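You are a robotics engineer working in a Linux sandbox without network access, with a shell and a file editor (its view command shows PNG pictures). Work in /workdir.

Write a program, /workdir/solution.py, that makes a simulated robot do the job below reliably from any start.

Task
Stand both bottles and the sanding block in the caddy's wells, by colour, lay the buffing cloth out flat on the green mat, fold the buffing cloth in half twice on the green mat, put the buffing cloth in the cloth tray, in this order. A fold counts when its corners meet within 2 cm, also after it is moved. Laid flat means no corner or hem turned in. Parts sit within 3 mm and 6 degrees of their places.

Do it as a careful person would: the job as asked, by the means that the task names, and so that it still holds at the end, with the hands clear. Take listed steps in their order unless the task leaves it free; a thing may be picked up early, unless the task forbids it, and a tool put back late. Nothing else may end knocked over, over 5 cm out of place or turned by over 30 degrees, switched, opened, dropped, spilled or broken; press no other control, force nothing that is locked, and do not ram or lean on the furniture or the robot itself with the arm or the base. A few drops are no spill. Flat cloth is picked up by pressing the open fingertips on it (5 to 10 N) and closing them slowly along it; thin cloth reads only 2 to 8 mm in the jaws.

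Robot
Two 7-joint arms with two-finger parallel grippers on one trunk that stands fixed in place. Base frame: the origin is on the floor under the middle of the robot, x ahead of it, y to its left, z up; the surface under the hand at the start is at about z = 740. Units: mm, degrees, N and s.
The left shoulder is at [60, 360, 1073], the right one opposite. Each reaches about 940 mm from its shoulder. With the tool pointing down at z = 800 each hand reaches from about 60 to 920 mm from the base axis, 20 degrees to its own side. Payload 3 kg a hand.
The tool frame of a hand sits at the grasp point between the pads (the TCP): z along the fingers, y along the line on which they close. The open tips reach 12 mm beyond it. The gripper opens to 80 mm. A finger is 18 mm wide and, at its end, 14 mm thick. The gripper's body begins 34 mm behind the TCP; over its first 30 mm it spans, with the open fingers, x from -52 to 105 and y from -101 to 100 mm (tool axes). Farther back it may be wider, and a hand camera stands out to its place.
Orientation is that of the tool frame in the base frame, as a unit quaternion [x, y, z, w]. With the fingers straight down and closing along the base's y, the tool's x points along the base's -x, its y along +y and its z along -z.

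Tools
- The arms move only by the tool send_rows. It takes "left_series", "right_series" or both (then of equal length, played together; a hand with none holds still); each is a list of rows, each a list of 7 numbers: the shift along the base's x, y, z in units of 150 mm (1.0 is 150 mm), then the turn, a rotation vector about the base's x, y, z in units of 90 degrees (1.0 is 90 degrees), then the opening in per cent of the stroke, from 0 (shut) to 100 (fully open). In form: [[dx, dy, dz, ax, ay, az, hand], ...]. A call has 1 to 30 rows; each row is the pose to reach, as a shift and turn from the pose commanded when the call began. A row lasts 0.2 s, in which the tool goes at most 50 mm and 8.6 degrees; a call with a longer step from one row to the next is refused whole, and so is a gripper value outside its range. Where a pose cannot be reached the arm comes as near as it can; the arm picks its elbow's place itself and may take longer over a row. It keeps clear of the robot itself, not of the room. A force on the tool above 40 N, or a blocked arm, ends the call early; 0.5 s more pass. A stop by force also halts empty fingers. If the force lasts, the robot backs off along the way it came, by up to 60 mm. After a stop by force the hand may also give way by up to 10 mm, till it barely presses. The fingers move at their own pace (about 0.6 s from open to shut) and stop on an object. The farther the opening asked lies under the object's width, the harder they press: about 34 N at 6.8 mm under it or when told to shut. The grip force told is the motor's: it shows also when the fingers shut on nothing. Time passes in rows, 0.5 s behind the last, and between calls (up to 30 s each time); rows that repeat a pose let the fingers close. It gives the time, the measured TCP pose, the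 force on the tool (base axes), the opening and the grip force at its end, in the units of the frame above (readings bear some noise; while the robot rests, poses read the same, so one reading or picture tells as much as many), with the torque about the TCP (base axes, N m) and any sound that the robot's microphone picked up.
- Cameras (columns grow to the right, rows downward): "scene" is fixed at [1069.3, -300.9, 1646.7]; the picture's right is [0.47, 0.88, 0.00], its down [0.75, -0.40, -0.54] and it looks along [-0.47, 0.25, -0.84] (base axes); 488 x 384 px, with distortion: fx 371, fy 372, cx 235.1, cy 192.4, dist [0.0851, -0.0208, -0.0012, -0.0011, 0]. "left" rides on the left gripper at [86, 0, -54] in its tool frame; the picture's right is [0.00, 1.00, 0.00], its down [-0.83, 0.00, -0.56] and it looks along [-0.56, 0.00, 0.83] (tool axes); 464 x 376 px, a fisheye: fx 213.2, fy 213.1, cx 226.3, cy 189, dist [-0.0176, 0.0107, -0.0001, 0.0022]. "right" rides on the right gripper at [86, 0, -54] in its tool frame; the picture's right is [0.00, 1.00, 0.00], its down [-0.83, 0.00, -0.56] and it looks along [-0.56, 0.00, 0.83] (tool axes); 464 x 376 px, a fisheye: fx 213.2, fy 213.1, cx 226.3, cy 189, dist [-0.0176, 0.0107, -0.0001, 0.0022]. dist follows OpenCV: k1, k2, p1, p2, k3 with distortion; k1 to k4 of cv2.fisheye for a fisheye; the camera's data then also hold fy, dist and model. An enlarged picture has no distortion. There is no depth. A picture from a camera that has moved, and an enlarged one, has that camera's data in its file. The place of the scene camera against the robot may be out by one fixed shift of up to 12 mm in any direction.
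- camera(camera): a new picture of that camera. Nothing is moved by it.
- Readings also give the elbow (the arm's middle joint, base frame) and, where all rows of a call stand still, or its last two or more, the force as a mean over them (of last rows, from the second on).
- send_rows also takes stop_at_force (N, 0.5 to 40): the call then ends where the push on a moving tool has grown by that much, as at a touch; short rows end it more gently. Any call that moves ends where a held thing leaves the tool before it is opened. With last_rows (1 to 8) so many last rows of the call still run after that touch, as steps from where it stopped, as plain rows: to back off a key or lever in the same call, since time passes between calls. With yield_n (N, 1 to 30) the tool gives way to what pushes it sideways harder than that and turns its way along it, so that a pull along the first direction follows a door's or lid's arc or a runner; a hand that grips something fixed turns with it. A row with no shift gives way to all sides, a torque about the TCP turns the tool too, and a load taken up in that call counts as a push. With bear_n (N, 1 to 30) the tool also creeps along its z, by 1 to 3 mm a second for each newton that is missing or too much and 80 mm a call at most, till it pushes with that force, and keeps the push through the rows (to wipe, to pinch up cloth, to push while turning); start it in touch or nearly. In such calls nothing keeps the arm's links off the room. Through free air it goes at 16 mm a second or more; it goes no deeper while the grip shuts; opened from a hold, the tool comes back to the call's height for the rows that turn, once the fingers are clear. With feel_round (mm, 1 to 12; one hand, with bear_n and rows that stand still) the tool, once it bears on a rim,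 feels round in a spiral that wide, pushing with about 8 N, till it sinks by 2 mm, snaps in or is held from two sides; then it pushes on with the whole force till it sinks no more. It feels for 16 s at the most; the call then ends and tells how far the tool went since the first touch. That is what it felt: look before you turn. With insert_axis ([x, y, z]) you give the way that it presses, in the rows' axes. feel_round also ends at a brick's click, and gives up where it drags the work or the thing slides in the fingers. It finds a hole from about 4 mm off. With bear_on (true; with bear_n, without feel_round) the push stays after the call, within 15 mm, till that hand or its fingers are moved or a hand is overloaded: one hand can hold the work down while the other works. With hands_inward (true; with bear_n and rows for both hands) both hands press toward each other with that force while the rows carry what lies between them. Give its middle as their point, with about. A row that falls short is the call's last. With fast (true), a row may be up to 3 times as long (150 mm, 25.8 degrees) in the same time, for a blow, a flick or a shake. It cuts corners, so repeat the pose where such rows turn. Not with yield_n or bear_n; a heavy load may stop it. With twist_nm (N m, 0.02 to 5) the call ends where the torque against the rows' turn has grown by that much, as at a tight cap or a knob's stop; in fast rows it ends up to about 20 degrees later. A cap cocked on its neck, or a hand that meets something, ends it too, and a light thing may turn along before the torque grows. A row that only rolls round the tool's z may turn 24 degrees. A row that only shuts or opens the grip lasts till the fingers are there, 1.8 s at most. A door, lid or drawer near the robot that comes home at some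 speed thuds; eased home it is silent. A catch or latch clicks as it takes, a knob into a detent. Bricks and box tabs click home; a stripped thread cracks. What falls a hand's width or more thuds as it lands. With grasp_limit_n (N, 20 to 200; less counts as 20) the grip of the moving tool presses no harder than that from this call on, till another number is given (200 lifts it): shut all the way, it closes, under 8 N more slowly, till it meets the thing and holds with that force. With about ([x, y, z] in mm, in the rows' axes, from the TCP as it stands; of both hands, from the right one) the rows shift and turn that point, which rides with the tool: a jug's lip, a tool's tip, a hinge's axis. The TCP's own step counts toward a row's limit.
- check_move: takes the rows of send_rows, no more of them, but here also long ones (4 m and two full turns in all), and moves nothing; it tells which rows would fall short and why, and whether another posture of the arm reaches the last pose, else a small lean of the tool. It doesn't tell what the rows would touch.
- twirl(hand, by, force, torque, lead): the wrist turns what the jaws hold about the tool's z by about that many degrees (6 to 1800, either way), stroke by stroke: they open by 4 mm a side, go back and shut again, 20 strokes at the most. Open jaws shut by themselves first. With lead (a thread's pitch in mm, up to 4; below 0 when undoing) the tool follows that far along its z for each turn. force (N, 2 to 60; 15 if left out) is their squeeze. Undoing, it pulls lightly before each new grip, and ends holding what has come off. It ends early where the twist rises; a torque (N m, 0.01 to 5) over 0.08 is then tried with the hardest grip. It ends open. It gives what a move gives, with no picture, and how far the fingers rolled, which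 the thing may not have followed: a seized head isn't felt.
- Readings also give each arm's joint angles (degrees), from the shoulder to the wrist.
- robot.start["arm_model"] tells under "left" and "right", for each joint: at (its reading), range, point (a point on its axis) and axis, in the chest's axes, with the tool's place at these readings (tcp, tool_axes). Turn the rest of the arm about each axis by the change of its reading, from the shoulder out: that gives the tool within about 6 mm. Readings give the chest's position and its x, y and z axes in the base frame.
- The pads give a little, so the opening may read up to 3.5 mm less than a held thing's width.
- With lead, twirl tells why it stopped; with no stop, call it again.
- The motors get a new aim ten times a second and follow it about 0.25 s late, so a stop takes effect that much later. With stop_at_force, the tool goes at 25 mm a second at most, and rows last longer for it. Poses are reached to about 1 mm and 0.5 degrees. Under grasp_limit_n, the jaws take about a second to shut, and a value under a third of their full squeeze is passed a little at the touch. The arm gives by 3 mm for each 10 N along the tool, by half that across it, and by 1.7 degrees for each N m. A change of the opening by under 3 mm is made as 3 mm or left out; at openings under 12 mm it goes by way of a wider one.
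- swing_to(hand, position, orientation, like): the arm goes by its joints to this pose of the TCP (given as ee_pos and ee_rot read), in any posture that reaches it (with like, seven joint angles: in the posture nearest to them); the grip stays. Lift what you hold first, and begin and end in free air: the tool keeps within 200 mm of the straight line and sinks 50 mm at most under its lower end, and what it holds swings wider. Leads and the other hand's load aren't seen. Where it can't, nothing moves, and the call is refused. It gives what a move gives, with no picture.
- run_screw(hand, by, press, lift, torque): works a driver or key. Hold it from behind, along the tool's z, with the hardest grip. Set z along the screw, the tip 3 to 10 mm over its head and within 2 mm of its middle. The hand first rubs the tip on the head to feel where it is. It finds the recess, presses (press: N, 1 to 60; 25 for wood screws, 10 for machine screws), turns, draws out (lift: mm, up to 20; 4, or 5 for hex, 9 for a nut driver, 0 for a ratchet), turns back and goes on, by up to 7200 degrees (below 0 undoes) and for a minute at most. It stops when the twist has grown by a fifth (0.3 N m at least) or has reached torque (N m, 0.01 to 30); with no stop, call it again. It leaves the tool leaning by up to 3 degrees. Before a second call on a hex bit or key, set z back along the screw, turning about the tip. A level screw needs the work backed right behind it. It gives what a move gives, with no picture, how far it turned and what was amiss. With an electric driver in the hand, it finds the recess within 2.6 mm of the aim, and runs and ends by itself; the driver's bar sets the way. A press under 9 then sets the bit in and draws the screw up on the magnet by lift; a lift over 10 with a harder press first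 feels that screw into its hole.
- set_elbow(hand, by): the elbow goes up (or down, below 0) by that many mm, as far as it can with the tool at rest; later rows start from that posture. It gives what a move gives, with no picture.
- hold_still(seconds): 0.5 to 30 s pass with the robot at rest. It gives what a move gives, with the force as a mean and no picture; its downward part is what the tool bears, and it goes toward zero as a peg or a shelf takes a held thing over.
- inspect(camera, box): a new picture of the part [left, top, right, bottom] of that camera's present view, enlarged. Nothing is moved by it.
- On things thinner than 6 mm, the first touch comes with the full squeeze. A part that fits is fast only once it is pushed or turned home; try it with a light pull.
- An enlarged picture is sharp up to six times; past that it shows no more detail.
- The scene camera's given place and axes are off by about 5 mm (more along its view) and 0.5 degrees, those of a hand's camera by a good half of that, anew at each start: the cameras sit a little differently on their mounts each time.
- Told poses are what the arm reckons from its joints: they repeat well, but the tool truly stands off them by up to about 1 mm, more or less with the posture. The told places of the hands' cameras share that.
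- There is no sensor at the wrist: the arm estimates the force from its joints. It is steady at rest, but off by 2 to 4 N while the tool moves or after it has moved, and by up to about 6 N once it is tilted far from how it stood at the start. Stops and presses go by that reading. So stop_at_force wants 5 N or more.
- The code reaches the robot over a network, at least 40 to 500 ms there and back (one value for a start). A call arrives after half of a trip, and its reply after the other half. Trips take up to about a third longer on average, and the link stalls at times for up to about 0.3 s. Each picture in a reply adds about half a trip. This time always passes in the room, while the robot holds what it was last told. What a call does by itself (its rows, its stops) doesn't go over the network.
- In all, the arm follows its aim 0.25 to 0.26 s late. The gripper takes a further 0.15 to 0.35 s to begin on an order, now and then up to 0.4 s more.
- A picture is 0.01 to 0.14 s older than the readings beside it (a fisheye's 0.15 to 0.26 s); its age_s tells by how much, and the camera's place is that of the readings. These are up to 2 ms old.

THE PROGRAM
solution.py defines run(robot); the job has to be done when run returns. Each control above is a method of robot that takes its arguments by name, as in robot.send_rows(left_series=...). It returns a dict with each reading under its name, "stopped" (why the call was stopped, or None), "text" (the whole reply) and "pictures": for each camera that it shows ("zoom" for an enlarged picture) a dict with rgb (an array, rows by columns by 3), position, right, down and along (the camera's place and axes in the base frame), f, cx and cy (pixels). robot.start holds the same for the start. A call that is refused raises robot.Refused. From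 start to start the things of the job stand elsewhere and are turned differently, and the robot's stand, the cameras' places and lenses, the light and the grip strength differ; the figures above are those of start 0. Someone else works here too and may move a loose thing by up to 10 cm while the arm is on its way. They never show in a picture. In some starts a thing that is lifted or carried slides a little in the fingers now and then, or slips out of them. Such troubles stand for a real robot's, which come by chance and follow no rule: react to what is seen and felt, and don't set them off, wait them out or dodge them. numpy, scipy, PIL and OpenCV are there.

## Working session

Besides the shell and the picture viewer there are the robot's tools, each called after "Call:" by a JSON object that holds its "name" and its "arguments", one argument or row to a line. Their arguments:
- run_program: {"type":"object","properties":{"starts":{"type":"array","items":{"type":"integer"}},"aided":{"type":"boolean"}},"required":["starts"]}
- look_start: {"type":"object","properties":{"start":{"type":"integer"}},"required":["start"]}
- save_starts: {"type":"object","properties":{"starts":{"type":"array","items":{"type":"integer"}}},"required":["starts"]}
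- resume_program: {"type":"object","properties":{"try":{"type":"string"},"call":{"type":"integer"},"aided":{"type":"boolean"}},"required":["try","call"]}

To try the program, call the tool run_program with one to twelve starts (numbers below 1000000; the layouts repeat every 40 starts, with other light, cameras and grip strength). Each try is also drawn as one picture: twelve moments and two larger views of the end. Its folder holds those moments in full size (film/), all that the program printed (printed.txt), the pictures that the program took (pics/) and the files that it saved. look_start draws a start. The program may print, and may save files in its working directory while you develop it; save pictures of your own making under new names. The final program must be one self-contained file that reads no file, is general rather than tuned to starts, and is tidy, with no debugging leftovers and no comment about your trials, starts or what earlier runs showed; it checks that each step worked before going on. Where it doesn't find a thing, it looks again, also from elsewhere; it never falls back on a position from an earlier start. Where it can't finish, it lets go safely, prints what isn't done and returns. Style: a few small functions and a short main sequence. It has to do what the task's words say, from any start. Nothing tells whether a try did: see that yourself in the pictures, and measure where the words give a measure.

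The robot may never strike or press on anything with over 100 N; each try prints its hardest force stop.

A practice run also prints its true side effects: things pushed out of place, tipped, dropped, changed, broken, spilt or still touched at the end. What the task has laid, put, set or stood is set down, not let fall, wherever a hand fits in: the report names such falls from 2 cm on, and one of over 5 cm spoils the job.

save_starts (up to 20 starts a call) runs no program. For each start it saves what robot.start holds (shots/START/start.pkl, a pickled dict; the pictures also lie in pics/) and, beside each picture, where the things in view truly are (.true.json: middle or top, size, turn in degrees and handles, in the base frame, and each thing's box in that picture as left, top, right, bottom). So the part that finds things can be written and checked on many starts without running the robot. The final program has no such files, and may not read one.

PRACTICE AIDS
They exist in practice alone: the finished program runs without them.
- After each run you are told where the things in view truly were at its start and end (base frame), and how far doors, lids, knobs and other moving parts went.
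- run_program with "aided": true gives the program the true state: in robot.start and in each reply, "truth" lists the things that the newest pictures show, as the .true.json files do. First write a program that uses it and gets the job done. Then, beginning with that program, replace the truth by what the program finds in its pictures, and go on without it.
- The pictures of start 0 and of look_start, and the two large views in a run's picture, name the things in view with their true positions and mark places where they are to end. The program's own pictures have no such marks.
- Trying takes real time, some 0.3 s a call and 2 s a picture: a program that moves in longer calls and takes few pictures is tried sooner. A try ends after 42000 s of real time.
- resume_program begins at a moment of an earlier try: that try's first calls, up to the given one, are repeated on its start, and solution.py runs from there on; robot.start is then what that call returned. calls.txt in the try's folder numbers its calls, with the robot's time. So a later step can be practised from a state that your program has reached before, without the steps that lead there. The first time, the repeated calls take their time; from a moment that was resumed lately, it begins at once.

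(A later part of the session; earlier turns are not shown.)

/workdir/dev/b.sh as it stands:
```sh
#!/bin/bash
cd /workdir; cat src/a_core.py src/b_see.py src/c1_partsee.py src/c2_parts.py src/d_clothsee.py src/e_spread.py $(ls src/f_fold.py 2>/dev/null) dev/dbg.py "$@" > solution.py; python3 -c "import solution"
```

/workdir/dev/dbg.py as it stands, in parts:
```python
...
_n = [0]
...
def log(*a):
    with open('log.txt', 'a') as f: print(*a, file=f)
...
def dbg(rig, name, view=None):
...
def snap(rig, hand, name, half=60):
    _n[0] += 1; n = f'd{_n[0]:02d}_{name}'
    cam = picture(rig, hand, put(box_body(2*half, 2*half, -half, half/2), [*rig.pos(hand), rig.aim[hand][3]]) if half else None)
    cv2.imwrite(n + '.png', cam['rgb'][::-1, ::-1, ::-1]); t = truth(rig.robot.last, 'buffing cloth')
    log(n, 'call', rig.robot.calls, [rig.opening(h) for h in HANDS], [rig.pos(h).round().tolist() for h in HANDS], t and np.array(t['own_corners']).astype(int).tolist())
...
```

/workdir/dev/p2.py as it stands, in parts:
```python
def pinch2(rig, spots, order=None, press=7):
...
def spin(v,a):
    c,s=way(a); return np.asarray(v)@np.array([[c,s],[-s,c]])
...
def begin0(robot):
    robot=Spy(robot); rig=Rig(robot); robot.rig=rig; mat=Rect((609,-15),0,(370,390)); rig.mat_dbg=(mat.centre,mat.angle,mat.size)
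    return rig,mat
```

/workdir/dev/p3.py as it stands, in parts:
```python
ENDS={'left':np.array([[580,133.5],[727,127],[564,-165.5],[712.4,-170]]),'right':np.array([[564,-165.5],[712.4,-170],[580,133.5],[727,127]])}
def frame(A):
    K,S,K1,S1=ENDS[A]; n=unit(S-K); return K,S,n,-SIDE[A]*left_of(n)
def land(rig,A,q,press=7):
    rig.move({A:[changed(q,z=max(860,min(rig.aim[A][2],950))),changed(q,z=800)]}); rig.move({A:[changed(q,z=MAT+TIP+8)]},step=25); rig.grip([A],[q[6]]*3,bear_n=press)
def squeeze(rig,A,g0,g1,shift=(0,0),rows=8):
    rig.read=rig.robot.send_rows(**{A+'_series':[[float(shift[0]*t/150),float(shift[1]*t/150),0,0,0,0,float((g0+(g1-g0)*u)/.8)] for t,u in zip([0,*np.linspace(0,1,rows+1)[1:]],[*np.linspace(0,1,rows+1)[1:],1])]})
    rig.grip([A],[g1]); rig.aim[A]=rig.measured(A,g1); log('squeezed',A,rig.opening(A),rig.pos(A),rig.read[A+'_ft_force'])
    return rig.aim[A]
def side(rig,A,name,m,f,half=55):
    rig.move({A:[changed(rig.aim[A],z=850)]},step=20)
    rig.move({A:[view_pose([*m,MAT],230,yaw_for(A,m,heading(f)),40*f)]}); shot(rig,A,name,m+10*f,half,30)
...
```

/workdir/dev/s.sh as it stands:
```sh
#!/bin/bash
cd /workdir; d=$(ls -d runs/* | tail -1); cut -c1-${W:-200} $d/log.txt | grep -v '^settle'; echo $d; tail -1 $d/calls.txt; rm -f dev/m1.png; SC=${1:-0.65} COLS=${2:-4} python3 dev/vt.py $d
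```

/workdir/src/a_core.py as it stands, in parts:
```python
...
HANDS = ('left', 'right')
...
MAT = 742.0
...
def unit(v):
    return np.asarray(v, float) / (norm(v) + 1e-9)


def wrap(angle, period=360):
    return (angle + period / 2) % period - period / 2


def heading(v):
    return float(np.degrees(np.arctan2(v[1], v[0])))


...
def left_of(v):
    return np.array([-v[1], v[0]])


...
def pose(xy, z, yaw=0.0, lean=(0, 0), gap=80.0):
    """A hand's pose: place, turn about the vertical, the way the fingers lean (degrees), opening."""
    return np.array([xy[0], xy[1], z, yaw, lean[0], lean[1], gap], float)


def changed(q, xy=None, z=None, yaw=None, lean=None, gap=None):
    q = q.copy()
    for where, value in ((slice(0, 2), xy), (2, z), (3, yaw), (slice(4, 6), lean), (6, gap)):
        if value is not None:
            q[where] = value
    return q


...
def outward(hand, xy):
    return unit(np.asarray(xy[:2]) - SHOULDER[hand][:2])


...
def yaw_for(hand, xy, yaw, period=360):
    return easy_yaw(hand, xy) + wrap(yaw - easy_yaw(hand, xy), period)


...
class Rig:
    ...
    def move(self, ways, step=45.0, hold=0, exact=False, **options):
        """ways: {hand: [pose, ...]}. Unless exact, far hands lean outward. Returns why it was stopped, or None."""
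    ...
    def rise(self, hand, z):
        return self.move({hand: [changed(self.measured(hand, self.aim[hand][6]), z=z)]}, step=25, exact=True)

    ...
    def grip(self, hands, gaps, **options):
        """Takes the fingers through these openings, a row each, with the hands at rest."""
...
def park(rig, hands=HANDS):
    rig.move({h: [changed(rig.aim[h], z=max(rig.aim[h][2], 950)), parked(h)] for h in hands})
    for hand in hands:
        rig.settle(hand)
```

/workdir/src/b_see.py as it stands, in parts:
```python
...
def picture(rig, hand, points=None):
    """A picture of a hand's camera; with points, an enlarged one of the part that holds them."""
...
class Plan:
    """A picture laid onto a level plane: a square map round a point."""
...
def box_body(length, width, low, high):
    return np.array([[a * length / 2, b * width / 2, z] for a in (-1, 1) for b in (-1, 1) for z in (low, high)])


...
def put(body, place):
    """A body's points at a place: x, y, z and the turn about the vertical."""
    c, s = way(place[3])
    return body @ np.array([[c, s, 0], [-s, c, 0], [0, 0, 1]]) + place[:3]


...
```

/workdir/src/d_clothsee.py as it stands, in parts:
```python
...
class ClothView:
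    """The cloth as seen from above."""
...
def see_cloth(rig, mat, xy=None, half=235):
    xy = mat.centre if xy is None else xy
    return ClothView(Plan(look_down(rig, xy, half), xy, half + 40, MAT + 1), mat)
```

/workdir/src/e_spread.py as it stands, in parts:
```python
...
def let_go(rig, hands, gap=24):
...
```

View /workdir/dev/m1.png

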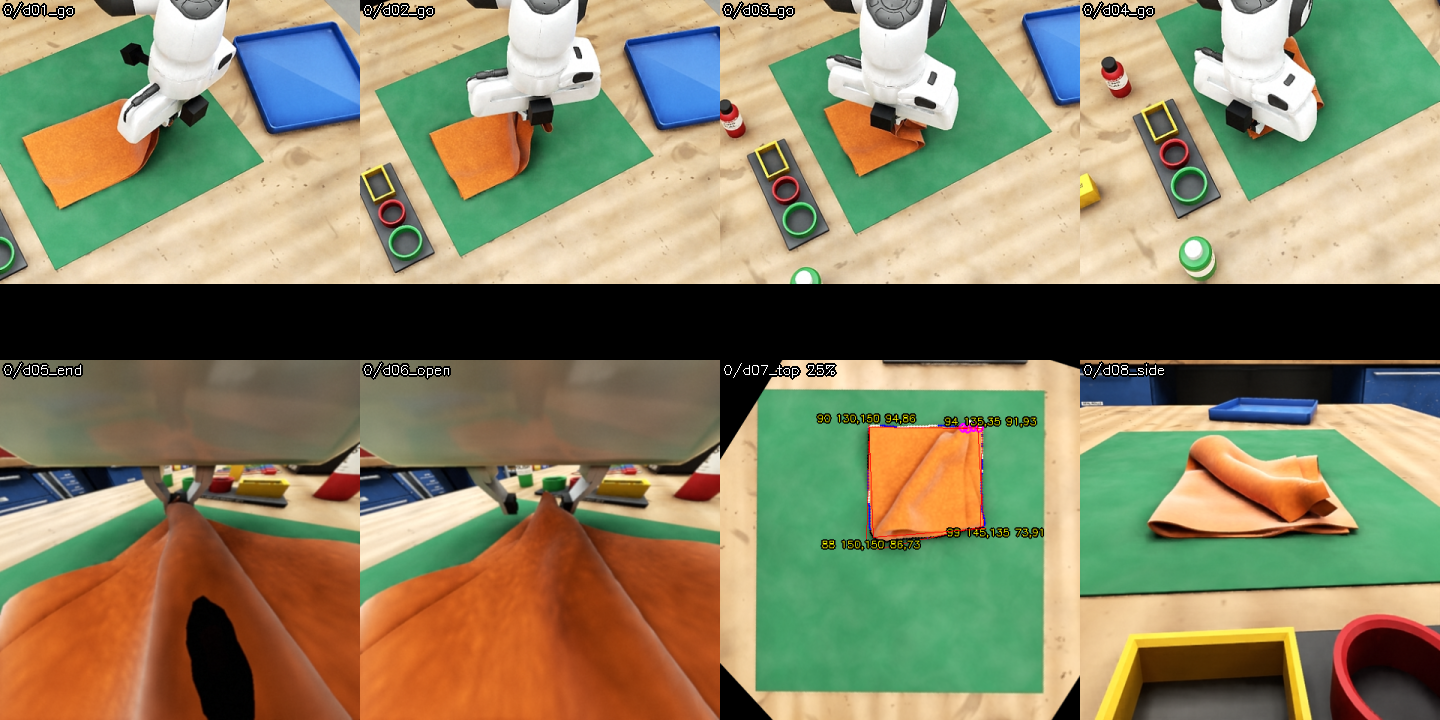

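```bash
cd /workdir && cat > dev/h7.py <<'EOF'

def run(robot):
    rig,mat=begin0(robot); park(rig)
    A='right'; K1,S1=ENDS[A][:2]; n=unit(S1-K1); f=-left_of(n); g=unit(f-n)
    v=see_cloth(rig,mat,S1-75*n-75*f,110); dbg(rig,'top',v); M=min(v.outline,key=lambda p:p@g); log('M',M)
    a=M+IN*g; yaw=yaw_for(A,a,heading(-g)+180)
    land(rig,A,pose(a,MAT,yaw,10*g,gap=GAP),7); snap(rig,A,'on',50); q=squeeze(rig,A,GAP,0); snap(rig,A,'shut',50)
    a1=K1-OUT*g
    def st(s): return changed(q,xy=a+(a1-a)*s,z=MAT+20+14*s+60*(1-abs(2*s-1)**1.8),lean=np.interp(s,[0,.7],[10,-50])*g)
    for lo in (0,.5):
        rig.move({A:[st(s) for s in np.linspace(lo,lo+.5,7)[1:]]},step=30); snap(rig,A,'go',70)
    rig.grip([A],[15,30,50]); snap(rig,A,'open',60); q=rig.aim[A]; rig.move({A:[changed(q,xy=q[:2]+30*g,z=q[2]+30)]}); rig.rise(A,850)
    v=see_cloth(rig,mat); dbg(rig,'top',v); side(rig,'right','side',S1-70*n,-f,80)
    print('real',round(time.time()-_T0))
IN,GAP,OUT=52,34,35
EOF
sed -i 's/rig.move({A:\[changed(q,z=MAT+TIP+8)\]},step=25)/rig.move({A:[changed(q,z=MAT+TIP+12)]},step=25)/' dev/p3.py
dev/b.sh dev/p2.py dev/p3.py dev/h7.py
```

```text
(no output)
```

Call:
{"name": "resume_program", "arguments": {
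  "try": "048_start0",
  "call": 122,
  "aided": true
}}

```text
start 0: the program ran to its end; ended at 346 s after 29 calls; force stops 0; side effects: wiring chart was pushed out of place; picture: runs/049_start0/film.png
truly, at the start (base frame, mm): polish bottle middle [852.0, -316.0, 790.0], turned -155.0 degrees; sealant bottle middle [525.0, -319.0, 786.0], turned 58.0 degrees; sanding block middle [676.0, -437.0, 763.0], turned -91.0 degrees; buffing cloth middle [568.0, 45.0, 763.0], its own corners [[608.0, -19.0, 743.0], [663.0, 52.0, 767.0], [519.0, 28.0, 743.0], [504.0, -41.0, 753.0]], 22% lying open; green mat top [609.0, -15.0, 742.0], turned 90.0 degrees; cloth tray top [691.0, 353.0, 744.0], turned 73.0 degrees; polishing caddy middle [680.0, -285.0, 754.0], turned -180.0 degrees; red plug middle [583.0, -530.0, 746.0], turned 90.0 degrees; right lamp cluster middle [485.0, -601.0, 804.0], turned 90.0 degrees; red plug middle [583.0, -580.0, 746.0], turned 90.0 degrees; red test lead middle [702.0, -555.0, 742.0]; cloth tray middle [691.0, 353.0, 752.0], turned 73.0 degrees; blue plug middle [583.0, -630.0, 746.0], turned 90.0 degrees; blue plug middle [583.0, -680.0, 746.0], turned 90.0 degrees
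truly, at the end (base frame, mm): polish bottle middle [852.0, -316.0, 790.0], turned -155.0 degrees; sealant bottle middle [525.0, -319.0, 786.0], turned 58.0 degrees; sanding block middle [676.0, -437.0, 763.0], turned -91.0 degrees; buffing cloth middle [644.0, -90.0, 749.0], its own corners [[691.0, -168.0, 763.0], [707.0, -166.0, 744.0], [715.0, -164.0, 747.0], [687.0, -138.0, 764.0]], 25% lying open; green mat top [609.0, -15.0, 742.0], turned 90.0 degrees; cloth tray top [691.0, 353.0, 744.0], turned 73.0 degrees; polishing caddy middle [680.0, -285.0, 754.0], turned -180.0 degrees; red plug middle [583.0, -530.0, 746.0], turned 90.0 degrees; red test lead middle [702.0, -555.0, 742.0]; red plug middle [583.0, -580.0, 746.0], turned 90.0 degrees; right lamp cluster middle [485.0, -601.0, 804.0], turned 90.0 degrees; blue plug middle [583.0, -630.0, 746.0], turned 90.0 degrees; blue test lead middle [702.0, -655.0, 742.0]; blue plug middle [583.0, -680.0, 746.0], turned 90.0 degrees
real 130
```

```bash
cd /workdir && dev/s.sh 0.75 4
```

```text
d01_top t 303.1 call 7 [79.6, 79.6] [[699, -164, 763], [707, -166, 745], [714, -165, 747], [693, -165, 772]] 0.25
M [719.40165981 -29.11616213]
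d02_on call 11 [79.6, 33.8] [[520.0, 329.0, 1191.0], [681.0, -66.0, 760.0]] [[699, -164, 763], [707, -166, 744], [714, -165, 747], [693, -165, 771]]
squeezed right 2.1 [680.5 -65.  760.7] [-2.3, 1.1, 6.0]
d03_shut call 14 [79.6, 2.1] [[520.0, 329.0, 1191.0], [680.0, -65.0, 761.0]] [[703, -159, 760], [707, -166, 745], [716, -163, 749], [699, -154, 772]]
d04_go call 16 [79.6, 2.1] [[520.0, 329.0, 1190.0], [635.0, -105.0, 824.0]] [[692, -171, 759], [707, -166, 745], [715, -164, 747], [691, -140, 760]]
  STOP call 17 stopped in row 3 (right hand): the arm was blocked; the commanded pose is now the measured one
  call 17 the right forearm leant on something, up to 19 N
d05_go call 18 [79.6, 2.1] [[520.0, 329.0, 1190.0], [630.0, -108.0, 829.0]] [[691, -172, 758], [707, -166, 745], [715, -164, 747], [692, -141, 763]]
d06_open call 20 [79.6, 50.0] [[520.0, 329.0, 1190.0], [630.0, -108.0, 829.0]] [[691, -168, 763], [707, -166, 744], [715, -164, 747], [687, -138, 764]]
  STOP call 21 stopped in row 2 (right hand): the arm was blocked (upper arm on something outside); the commanded pose is now the measured one
  call 21 the right forearm leant on something, up to 21 N
d07_top t 338.5 call 26 [79.6, 78.1] [[691, -168, 763], [707, -166, 744], [715, -164, 747], [687, -138, 764]] 0.25
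8 side call 29 [[691, -168, 763], [707, -166, 744], [715, -164, 747], [687, -138, 764]]
runs/049_start0
151 345.5 s inspect
```

View /workdir/dev/m1.png

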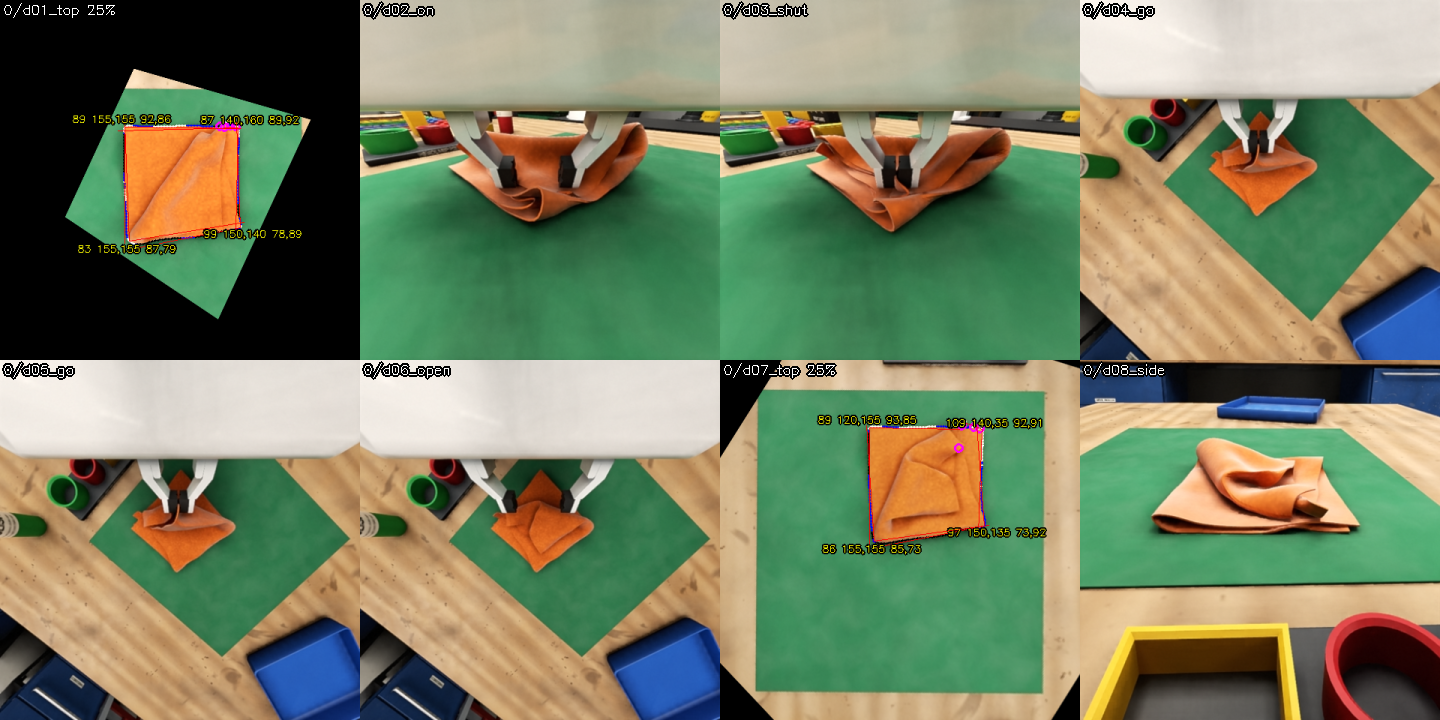

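```bash
cd /workdir && grep -h -o '"name": "wiring chart"[^}]*' shots/*/pics/*.true.json 2>/dev/null | head -3; python3 - <<'EOF'
import json,glob
for d in sorted(glob.glob('shots/*'),key=lambda s:int(s.split('/')[1]))[:20]:
    seen={}
    for f in glob.glob(d+'/pics/*.true.json'):
        j=json.load(open(f)); j=j if isinstance(j,list) else j.get('things',j)
        for t in j: seen[t['name']]=t
    print(d[6:],[(k,t.get('middle'),t.get('size')) for k,t in seen.items() if 'chart' in k],seen['green mat']['top'][:2],seen['green mat']['yaw'])
EOF
cat > dev/h8.py <<'EOF'

def run(robot):
    rig,mat=begin0(robot); park(rig); A,B='right','left'
    K,S,n,f=frame(A); K1,S1=ENDS[A][2:]; d=unit(f-n); d1=unit(-f-n); turn=wrap(heading(d1)-heading(d))
    a=S+24*d; b=K+11*n+6*f; yaw=yaw_for(A,a,heading(d)+turn/2)-turn/2
    qa=pose(a,MAT,yaw,18*d,gap=76); qb=pose(b,MAT,heading(n),22*n,gap=36)
    pinch2(rig,{A:qa,B:qb},[A,B])
    for h in HANDS: snap(rig,h,'pinched',30)
    a1=S1+20*d1; b1=K1+11*n-26*f
    def st(s):
        z=MAT+16+12*s+112*(1-abs(2*s-1)**1.6); y=turn*s
        return changed(qa,xy=a+(a1-a)*s,z=z,gap=0,yaw=yaw+y,lean=18*spin(d,y)),changed(qb,xy=b+(b1-b)*s,z=z,gap=0)
    def go(ss): 
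        W=[st(s) for s in ss]; return rig.move({A:[w[0] for w in W],B:[w[1] for w in W]},step=30)
    go(np.linspace(0,.5,8)[1:]); snap(rig,A,'top',70)
    go(np.linspace(.5,1,9)[1:]); snap(rig,A,'end',50); snap(rig,B,'end',50)
    rig.grip(HANDS,[15,30,50]); snap(rig,A,'open',50)
    let_go(rig,HANDS,60); park(rig)
    v=see_cloth(rig,mat); dbg(rig,'top',v); park(rig); side(rig,'left','side',S1-70*n,-f,80)
    print('real',round(time.time()-_T0))
EOF
dev/b.sh dev/p2.py dev/p3.py dev/h8.py
```

```text
"name": "wiring chart", "centre": [382.0, -629.0, 930.0], "size": [420.0, 130.0, 380.0], "yaw": 88.0, "tilt": 0, "foot_top_z": [740.0, 1120.0]
"name": "wiring chart", "centre": [382.0, -629.0, 930.0], "size": [420.0, 130.0, 380.0], "yaw": 88.0, "tilt": 0, "foot_top_z": [740.0, 1120.0], "box": [-13, -2, 466, 147]
"name": "wiring chart", "centre": [382.0, -629.0, 930.0], "size": [420.0, 130.0, 380.0], "yaw": 88.0, "tilt": 0, "foot_top_z": [740.0, 1120.0], "box": [151, 7, 216, 116]
0 [] [609.0, -15.0] 90.0
1 [] [676.0, 40.0] -90.0
2 [] [634.0, 75.0] 92.0
3 [('wiring chart', None, [420.0, 130.0, 380.0])] [650.0, -18.0] 93.0
4 [] [695.0, -17.0] -94.0
5 [] [686.0, 50.0] 86.0
6 [] [748.0, -235.0] -104.0
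7 [('wiring chart', None, [420.0, 130.0, 380.0])] [705.0, 66.0] 96.0
8 [] [728.0, 127.0] -80.0
9 [] [695.0, 104.0] -82.0
10 [] [627.0, 96.0] 87.0
11 [('wiring chart', None, [420.0, 130.0, 380.0])] [698.0, 151.0] 88.0
12 [] [680.0, 2.0] -88.0
13 [] [638.0, 34.0] 88.0
14 [] [709.0, 166.0] 81.0
15 [] [724.0, 32.0] 98.0
16 [] [739.0, 107.0] -79.0
17 [] [688.0, -132.0] -95.0
18 [] [653.0, 34.0] 97.0
19 [] [613.0, 19.0] 89.0
```

Call:
{"name": "resume_program", "arguments": {
  "try": "021_start0",
  "call": 94,
  "aided": true
}}

```text
start 0: the program ran to its end; ended at 312 s after 32 calls; force stops 0; side effects: none; picture: runs/050_start0/film.png
truly, at the start (base frame, mm): polish bottle middle [852.0, -316.0, 790.0], turned -155.0 degrees; sealant bottle middle [525.0, -319.0, 786.0], turned 58.0 degrees; sanding block middle [676.0, -437.0, 763.0], turned -91.0 degrees; buffing cloth middle [568.0, 45.0, 763.0], its own corners [[608.0, -19.0, 743.0], [663.0, 52.0, 767.0], [519.0, 28.0, 743.0], [504.0, -41.0, 753.0]], 22% lying open; green mat top [609.0, -15.0, 742.0], turned 90.0 degrees; cloth tray top [691.0, 353.0, 744.0], turned 73.0 degrees; polishing caddy middle [680.0, -285.0, 754.0], turned -180.0 degrees; red plug middle [583.0, -530.0, 746.0], turned 90.0 degrees; right lamp cluster middle [485.0, -601.0, 804.0], turned 90.0 degrees; red plug middle [583.0, -580.0, 746.0], turned 90.0 degrees; red test lead middle [702.0, -555.0, 742.0]; cloth tray middle [691.0, 353.0, 752.0], turned 73.0 degrees; blue plug middle [583.0, -630.0, 746.0], turned 90.0 degrees; blue plug middle [583.0, -680.0, 746.0], turned 90.0 degrees
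truly, at the end (base frame, mm): polish bottle middle [852.0, -316.0, 790.0], turned -155.0 degrees; sealant bottle middle [525.0, -319.0, 786.0], turned 58.0 degrees; sanding block middle [676.0, -437.0, 763.0], turned -91.0 degrees; buffing cloth middle [660.0, 55.0, 750.0], its own corners [[728.0, 112.0, 743.0], [729.0, 8.0, 753.0], [745.0, 76.0, 757.0], [729.0, 110.0, 746.0]], 23% lying open; green mat top [609.0, -15.0, 742.0], turned 90.0 degrees; cloth tray top [691.0, 353.0, 744.0], turned 73.0 degrees; cloth tray middle [691.0, 353.0, 752.0], turned 73.0 degrees
real 101
```

```bash
cd /workdir && dev/s.sh 0.75 4
```

```text
  STOP call 11 stopped in row 7 (left hand): the held thing left the tool; the commanded pose is now the measured one
pinch [('right', 2.9, array([ 695., -151.,  756.])), ('left', 1.9, array([ 578., -160.,  757.]))]
d01_pinched call 13 [1.9, 2.9] [[578.0, -160.0, 757.0], [695.0, -151.0, 756.0]] [[728, 112, 743], [706, -163, 752], [708, -166, 763], [729, 109, 747]]
d02_pinched call 14 [1.9, 2.9] [[578.0, -160.0, 757.0], [695.0, -151.0, 756.0]] [[728, 112, 743], [706, -163, 752], [708, -166, 763], [729, 109, 747]]
d03_top call 16 [1.9, 2.9] [[582.0, -26.0, 876.0], [704.0, -19.0, 876.0]] [[728, 112, 743], [721, -20, 871], [723, -20, 882], [729, 109, 747]]
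  call 17 right hand out of reach, approached as far as the arm can: row 15 (row 15: the arm would meet the other arm; short by 5.0 mm and 2.0 degrees)
d04_end call 18 [1.9, 2.9] [[589.0, 60.0, 823.0], [708.0, 64.0, 826.0]] [[728, 112, 743], [724, 73, 825], [723, 71, 837], [729, 110, 747]]
d05_end call 19 [1.9, 2.9] [[589.0, 60.0, 823.0], [708.0, 64.0, 826.0]] [[728, 112, 743], [724, 73, 825], [723, 71, 837], [729, 110, 747]]
d06_open call 21 [50.0, 49.8] [[589.0, 60.0, 823.0], [709.0, 63.0, 826.0]] [[728, 112, 743], [729, 8, 753], [745, 76, 757], [729, 110, 746]]
  call 23 right hand out of reach, approached as far as the arm can: row 1 (row 1: the arm would meet the other arm; short by 13.0 mm and 4.0 degrees)
  call 24 left hand out of reach, approached as far as the arm can: row 2 (row 2: the arm would meet the other arm; short by 10.0 mm and 0.0 degrees)
d07_top t 301.0 call 28 [59.9, 79.8] [[728, 112, 743], [729, 8, 753], [745, 76, 757], [729, 110, 746]] 0.23
8 side call 32 [[728, 112, 743], [729, 8, 753], [745, 76, 757], [729, 110, 746]]
runs/050_start0
126 312.2 s inspect
```

View /workdir/dev/m1.png

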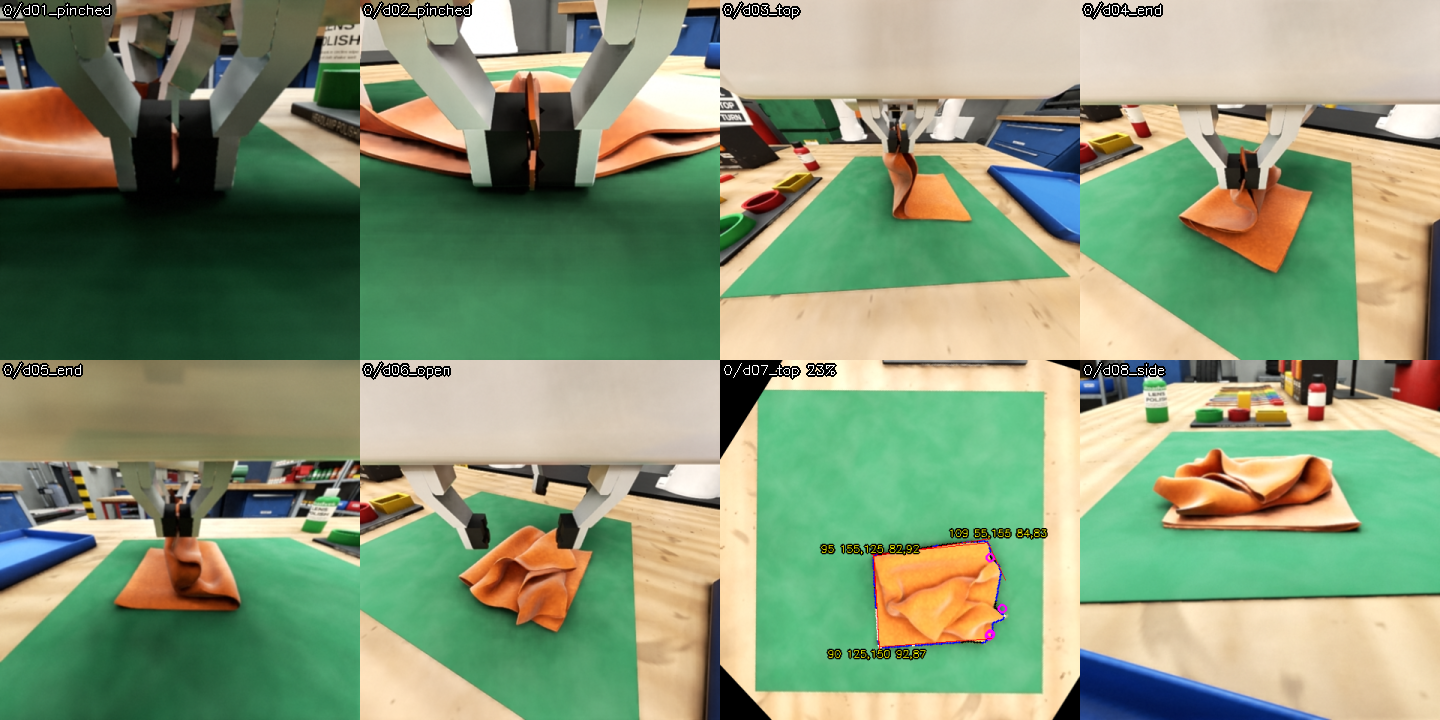

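```bash
cd /workdir && grep -h -o '"name": "wiring chart"[^}]*' shots/{7,11}/pics/*.true.json | cut -c1-110 | uniq; cat > dev/h9.py <<'EOF'

def arc(a,a1,s,z1,top): 
    s=np.clip(s,0,1); return dict(xy=a+(a1-a)*s,z=MAT+14+z1*s+top*(1-abs(2*s-1)**1.7))
def run(robot):
    rig,mat=begin0(robot); park(rig); A,B='right','left'
    K,S,n,f=frame(A); K1,S1=ENDS[A][2:]; d=unit(f-n); d1=unit(-f-n); turn=wrap(heading(d1)-heading(d))*TURN/90
    l=unit(n+0.7*outward(B,K)); a=S+22*d; b=K+8*n+6*f
    qa=pose(a,MAT,yaw_for(A,a,heading(-d)),8*d,gap=76); qb=pose(b,MAT,heading(l),35*l,gap=36)
    pinch2(rig,{A:qa,B:qb},[A,B])
    snap(rig,B,'pinched',30)
    a1=S1+16*d1; b1=K1+10*n-26*f
    def st(s):
        t=np.interp(s,[0,.5,1,1.3],[0,.4,.75,1])
        return changed(qa,**arc(a,a1,t,10,115),gap=0,yaw=qa[3]+turn*t,lean=8*d*(1-t)),changed(qb,**arc(b,b1,s,14,110),gap=0)
    def go(ss): 
        W=[st(s) for s in ss]; return rig.move({A:[w[0] for w in W],B:[w[1] for w in W]},step=30)
    go(np.linspace(0,.5,8)[1:]); snap(rig,A,'top',70)
    go(np.linspace(.5,1,9)[1:]); snap(rig,B,'end',60)
    rig.grip([B],[15,30]); q=rig.aim[B]; rig.move({B:[changed(q,xy=q[:2]+45*f),changed(q,xy=q[:2]+90*f,z=880)]},step=20); snap(rig,A,'left',100); park(rig,[B])
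    rig.move({A:[st(s)[0] for s in np.linspace(1,1.3,5)[1:]]},step=25); snap(rig,A,'end',50)
    rig.grip([A],[15,30,50]); snap(rig,A,'open',50); rig.rise(A,850)
    v=see_cloth(rig,mat); dbg(rig,'top',v); park(rig); side(rig,'left','side',S1-70*n,-f,80)
    print('real',round(time.time()-_T0))
TURN=90
EOF
dev/b.sh dev/p2.py dev/p3.py dev/h9.py
```

```text
"name": "wiring chart", "centre": [498.0, -750.0, 930.0], "size": [420.0, 130.0, 380.0], "yaw": 96.0, "tilt": 
"name": "wiring chart", "centre": [382.0, -629.0, 930.0], "size": [420.0, 130.0, 380.0], "yaw": 88.0, "tilt": 
```

Call:
{"name": "resume_program", "arguments": {
  "try": "021_start0",
  "call": 94,
  "aided": true
}}

```text
start 0: the program ran to its end; ended at 319 s after 33 calls; force stops 0; side effects: none; picture: runs/051_start0/film.png
truly, at the start (base frame, mm): polish bottle middle [852.0, -316.0, 790.0], turned -155.0 degrees; sealant bottle middle [525.0, -319.0, 786.0], turned 58.0 degrees; sanding block middle [676.0, -437.0, 763.0], turned -91.0 degrees; buffing cloth middle [568.0, 45.0, 763.0], its own corners [[608.0, -19.0, 743.0], [663.0, 52.0, 767.0], [519.0, 28.0, 743.0], [504.0, -41.0, 753.0]], 22% lying open; green mat top [609.0, -15.0, 742.0], turned 90.0 degrees; cloth tray top [691.0, 353.0, 744.0], turned 73.0 degrees; polishing caddy middle [680.0, -285.0, 754.0], turned -180.0 degrees; red plug middle [583.0, -530.0, 746.0], turned 90.0 degrees; right lamp cluster middle [485.0, -601.0, 804.0], turned 90.0 degrees; red plug middle [583.0, -580.0, 746.0], turned 90.0 degrees; red test lead middle [702.0, -555.0, 742.0]; cloth tray middle [691.0, 353.0, 752.0], turned 73.0 degrees; blue plug middle [583.0, -630.0, 746.0], turned 90.0 degrees; blue plug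 middle [583.0, -680.0, 746.0], turned 90.0 degrees
truly, at the end (base frame, mm): polish bottle middle [852.0, -316.0, 790.0], turned -155.0 degrees; sealant bottle middle [525.0, -319.0, 786.0], turned 58.0 degrees; sanding block middle [676.0, -437.0, 763.0], turned -91.0 degrees; buffing cloth middle [663.0, 52.0, 751.0], its own corners [[722.0, 113.0, 743.0], [725.0, 124.0, 748.0], [725.0, 132.0, 754.0], [719.0, 115.0, 744.0]], 24% lying open; green mat top [609.0, -15.0, 742.0], turned 90.0 degrees; cloth tray top [691.0, 353.0, 744.0], turned 73.0 degrees; cloth tray middle [691.0, 353.0, 752.0], turned 73.0 degrees
real 140
```

```bash
cd /workdir && dev/s.sh 0.75 4
```

```text
  STOP call 8 stopped in row 3 (right hand): the held thing left the tool; the commanded pose is now the measured one
pinch [('right', 3.0, array([ 697., -153.,  757.])), ('left', 0.0, array([ 577., -160.,  759.]))]
d01_pinched call 13 [0.0, 3.0] [[577.0, -160.0, 759.0], [697.0, -153.0, 757.0]] [[722, 113, 743], [707, -164, 743], [705, -162, 759], [718, 114, 747]]
d02_top call 15 [0.0, 2.9] [[580.0, -26.0, 870.0], [705.0, -47.0, 866.0]] [[722, 113, 743], [720, -49, 854], [716, -50, 869], [719, 114, 747]]
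d03_end call 17 [0.0, 2.7] [[589.0, 107.0, 770.0], [711.0, 49.0, 843.0]] [[722, 113, 743], [726, 55, 832], [721, 51, 846], [719, 114, 747]]
d04_left call 20 [30.0, 2.7] [[592.0, 198.0, 880.0], [711.0, 48.0, 843.0]] [[722, 113, 743], [726, 55, 832], [720, 52, 846], [719, 114, 747]]
d05_end call 24 [80.0, 2.9] [[520.0, 330.0, 1190.0], [716.0, 118.0, 766.0]] [[722, 113, 743], [728, 130, 759], [723, 124, 771], [718, 114, 748]]
d06_open call 26 [80.0, 49.8] [[520.0, 330.0, 1190.0], [715.0, 118.0, 766.0]] [[722, 113, 743], [725, 124, 748], [725, 131, 755], [719, 115, 744]]
d07_top t 307.8 call 29 [80.0, 79.8] [[722, 113, 743], [725, 124, 748], [725, 132, 754], [719, 115, 744]] 0.24
8 side call 33 [[722, 113, 743], [725, 124, 748], [725, 132, 754], [719, 115, 744]]
runs/051_start0
127 319.3 s inspect
```

View /workdir/dev/m1.png

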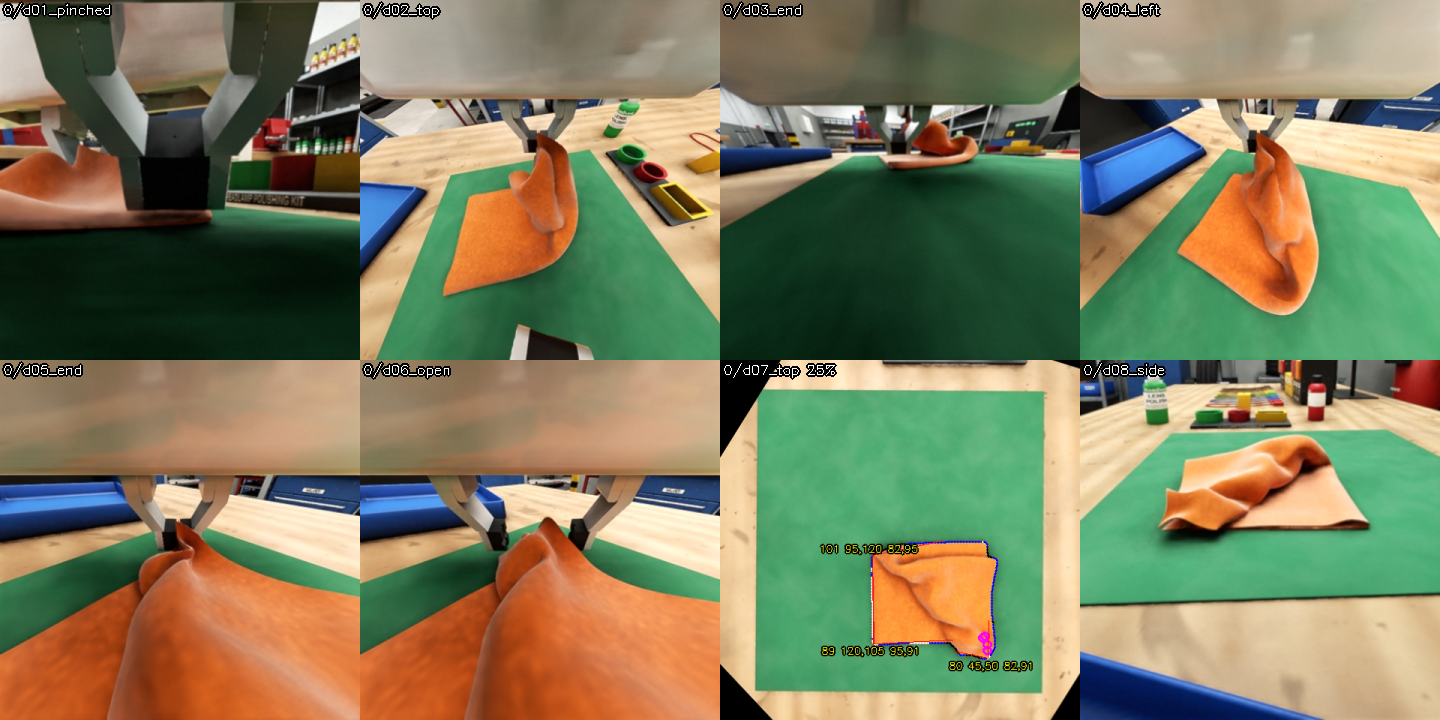

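```bash
cd /workdir && sed -i 's/l=unit(n+0.7\*outward(B,K)); a=S+22\*d; b=K+8\*n+6\*f/l=unit(0.5*n-f); a=S+22*d; b=K+14*n+17*f/; s/35\*l,gap=36/33*l,gap=56/; s/pinch2(rig,{A:qa,B:qb},\[A,B\])/pinch2(rig,{A:qa,B:qb})/; s/a1=S1+16\*d1; b1=K1+10\*n-26\*f/a1=S1+24*d1-8*f; b1=K1+14*n-40*f/' dev/h9.py && dev/b.sh dev/p2.py dev/p3.py dev/h9.py
```

```text
(no output)
```

Call:
{"name": "resume_program", "arguments": {
  "try": "021_start0",
  "call": 94,
  "aided": true
}}

```text
start 0: the program ran to its end; ended at 315 s after 32 calls; force stops 0; side effects: none; picture: runs/052_start0/film.png
truly, at the start (base frame, mm): polish bottle middle [852.0, -316.0, 790.0], turned -155.0 degrees; sealant bottle middle [525.0, -319.0, 786.0], turned 58.0 degrees; sanding block middle [676.0, -437.0, 763.0], turned -91.0 degrees; buffing cloth middle [568.0, 45.0, 763.0], its own corners [[608.0, -19.0, 743.0], [663.0, 52.0, 767.0], [519.0, 28.0, 743.0], [504.0, -41.0, 753.0]], 22% lying open; green mat top [609.0, -15.0, 742.0], turned 90.0 degrees; cloth tray top [691.0, 353.0, 744.0], turned 73.0 degrees; polishing caddy middle [680.0, -285.0, 754.0], turned -180.0 degrees; red plug middle [583.0, -530.0, 746.0], turned 90.0 degrees; right lamp cluster middle [485.0, -601.0, 804.0], turned 90.0 degrees; red plug middle [583.0, -580.0, 746.0], turned 90.0 degrees; red test lead middle [702.0, -555.0, 742.0]; cloth tray middle [691.0, 353.0, 752.0], turned 73.0 degrees; blue plug middle [583.0, -630.0, 746.0], turned 90.0 degrees; blue plug middle [583.0, -680.0, 746.0], turned 90.0 degrees
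truly, at the end (base frame, mm): polish bottle middle [852.0, -316.0, 790.0], turned -155.0 degrees; sealant bottle middle [525.0, -319.0, 786.0], turned 58.0 degrees; sanding block middle [676.0, -437.0, 763.0], turned -91.0 degrees; buffing cloth middle [639.0, 46.0, 751.0], its own corners [[725.0, 119.0, 743.0], [570.0, -15.0, 743.0], [558.0, 7.0, 752.0], [727.0, 104.0, 747.0]], 27% lying open; green mat top [609.0, -15.0, 742.0], turned 90.0 degrees; cloth tray top [691.0, 353.0, 744.0], turned 73.0 degrees; cloth tray middle [691.0, 353.0, 752.0], turned 73.0 degrees
real 106
```

```bash
cd /workdir && dev/s.sh 0.75 4
```

```text
pinch [('right', 0.0, array([ 700., -159.,  760.])), ('left', 2.5, array([ 578., -145.,  760.]))]
d01_pinched call 11 [2.5, 0.0] [[578.0, -145.0, 760.0], [700.0, -159.0, 760.0]] [[725, 119, 743], [703, -171, 744], [688, -184, 743], [726, 104, 748]]
  call 12 left hand out of reach, approached as far as the arm can: row 1 (row 1: the arm would meet the other arm; short by 19.0 mm and 2.0 degrees)
d02_top call 13 [2.5, 0.0] [[577.0, -137.0, 768.0], [701.0, -146.0, 775.0]] [[725, 119, 743], [703, -171, 748], [686, -185, 743], [726, 104, 748]]
d03_end call 15 [2.5, 0.0] [[589.0, 77.0, 772.0], [702.0, 54.0, 844.0]] [[725, 119, 743], [581, -34, 743], [566, -12, 745], [726, 104, 747]]
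d04_left call 18 [30.4, 0.0] [[600.0, 187.0, 879.0], [699.0, 55.0, 843.0]] [[725, 119, 743], [570, -15, 743], [558, 7, 752], [727, 104, 747]]
d05_end call 22 [80.0, 0.0] [[520.0, 330.0, 1190.0], [709.0, 102.0, 766.0]] [[725, 119, 743], [570, -15, 743], [558, 7, 752], [727, 104, 747]]
d06_open call 24 [80.0, 50.0] [[520.0, 330.0, 1190.0], [709.0, 103.0, 766.0]] [[725, 119, 743], [570, -15, 743], [558, 7, 752], [727, 104, 747]]
d07_top t 304.3 call 28 [80.0, 79.4] [[725, 119, 743], [570, -15, 743], [558, 7, 752], [727, 104, 747]] 0.27
8 side call 32 [[725, 119, 743], [570, -15, 743], [558, 7, 752], [727, 104, 747]]
runs/052_start0
126 314.9 s inspect
```

View /workdir/dev/m1.png

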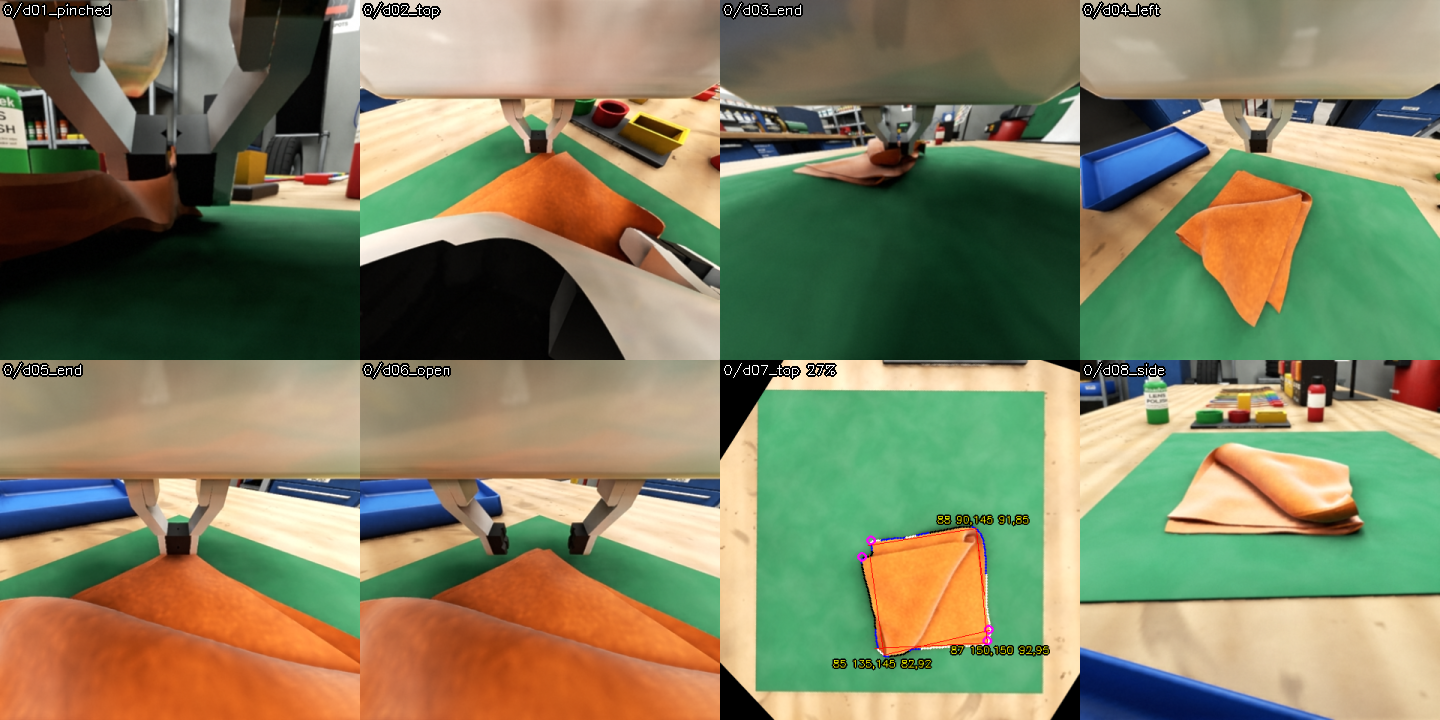

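```bash
cd /workdir && cat > dev/i1.py <<'EOF'

def arc(a,a1,s,z1,top): 
    s=np.clip(s,0,1); return dict(xy=a+(a1-a)*s,z=MAT+14+z1*s+top*(1-abs(2*s-1)**1.7))
def run(robot):
    rig,mat=begin0(robot); park(rig); A,B='right','left'
    K,S,n,f=frame(B); K1,S1=ENDS[B][2:]; d=unit(f-n); d1=unit(-f-n); turn=wrap(heading(d1)-heading(d))
    a=S+22*d; a1=S1+24*d1-6*f; yaw=yaw_for(A,a,heading(-d))
    land(rig,A,pose(a,MAT,yaw,gap=76)); qa=squeeze(rig,A,76,0)
    def sa(s): return changed(qa,**arc(a,a1,s,10,115),yaw=yaw+turn*np.interp(s,[0,.05,.5],[0,.7,1]))
    rig.move({A:[sa(.05)]},step=10)
    l=-d1; b=K+20*l; qb=pose(b,MAT,heading(l),35*l,gap=72)
    rig.move({B:[changed(qb,xy=b-50*l,z=950),changed(qb,xy=b-50*l,z=MAT+80)]})
    cam=picture(rig,B,put(box_body(110,110,0,0),[*b,MAT,heading(l)])); _n[0]+=1; cv2.imwrite(f'd{_n[0]:02d}_K.png',cam['rgb'][::-1,::-1,::-1])
    v=ClothView(Plan(cam,b+20*l,70,MAT+3),mat); K2=min(v.outline,key=lambda p:p@l); log('K',K,K2); b=K2+18*l; qb=changed(qb,xy=b)
    land(rig,B,qb); qb=squeeze(rig,B,72,0); snap(rig,B,'pinched',30)
    b1=K1+13*n-40*f
    def go(ss): 
        return rig.move({A:[sa(max(s,.05)) for s in ss],B:[changed(qb,**arc(b,b1,s,14,110)) for s in ss]},step=30)
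    go(np.linspace(0,.5,8)[1:]); snap(rig,A,'top',70)
    go(np.linspace(.5,1,9)[1:]); snap(rig,B,'end',60); snap(rig,A,'end',50)
    rig.grip([B],[15,30,40]); q=rig.aim[B]; rig.move({B:[changed(q,xy=q[:2]-20*n,z=q[2]+30),changed(q,xy=q[:2]-60*l,z=850)]},step=20); park(rig,[B])
    rig.grip([A],[15,30,50]); snap(rig,A,'open',50); rig.rise(A,850)
    v=see_cloth(rig,mat); dbg(rig,'top',v); park(rig); side(rig,A,'side',S1-70*n,-f,80)
    print('real',round(time.time()-_T0))
EOF
dev/b.sh dev/p2.py dev/p3.py dev/i1.py
```

```text
(no output)
```

Call:
{"name": "resume_program", "arguments": {
  "try": "021_start0",
  "call": 94,
  "aided": true
}}

```text
start 0: the program ran to its end; ended at 311 s after 37 calls; force stops 0; side effects: none; picture: runs/053_start0/film.png
truly, at the start (base frame, mm): polish bottle middle [852.0, -316.0, 790.0], turned -155.0 degrees; sealant bottle middle [525.0, -319.0, 786.0], turned 58.0 degrees; sanding block middle [676.0, -437.0, 763.0], turned -91.0 degrees; buffing cloth middle [568.0, 45.0, 763.0], its own corners [[608.0, -19.0, 743.0], [663.0, 52.0, 767.0], [519.0, 28.0, 743.0], [504.0, -41.0, 753.0]], 22% lying open; green mat top [609.0, -15.0, 742.0], turned 90.0 degrees; cloth tray top [691.0, 353.0, 744.0], turned 73.0 degrees; polishing caddy middle [680.0, -285.0, 754.0], turned -180.0 degrees; red plug middle [583.0, -530.0, 746.0], turned 90.0 degrees; right lamp cluster middle [485.0, -601.0, 804.0], turned 90.0 degrees; red plug middle [583.0, -580.0, 746.0], turned 90.0 degrees; red test lead middle [702.0, -555.0, 742.0]; cloth tray middle [691.0, 353.0, 752.0], turned 73.0 degrees; blue plug middle [583.0, -630.0, 746.0], turned 90.0 degrees; blue plug middle [583.0, -680.0, 746.0], turned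 90.0 degrees
truly, at the end (base frame, mm): polish bottle middle [852.0, -316.0, 790.0], turned -155.0 degrees; sealant bottle middle [525.0, -319.0, 786.0], turned 58.0 degrees; sanding block middle [676.0, -437.0, 763.0], turned -91.0 degrees; buffing cloth middle [649.0, -13.0, 749.0], its own corners [[725.0, 84.0, 744.0], [712.0, -155.0, 743.0], [718.0, -152.0, 745.0], [725.0, 85.0, 751.0]], 45% lying open; green mat top [609.0, -15.0, 742.0], turned 90.0 degrees; cloth tray top [691.0, 353.0, 744.0], turned 73.0 degrees; polishing caddy middle [680.0, -285.0, 754.0], turned -180.0 degrees; red plug middle [583.0, -530.0, 746.0], turned 90.0 degrees; red test lead middle [702.0, -555.0, 742.0]; red plug middle [583.0, -580.0, 746.0], turned 90.0 degrees; right lamp cluster middle [485.0, -601.0, 804.0], turned 90.0 degrees; blue plug middle [583.0, -630.0, 746.0], turned 90.0 degrees; blue test lead middle [702.0, -655.0, 742.0]; blue plug middle [583.0, -680.0, 746.0], turned 90.0 degrees
real 102
```

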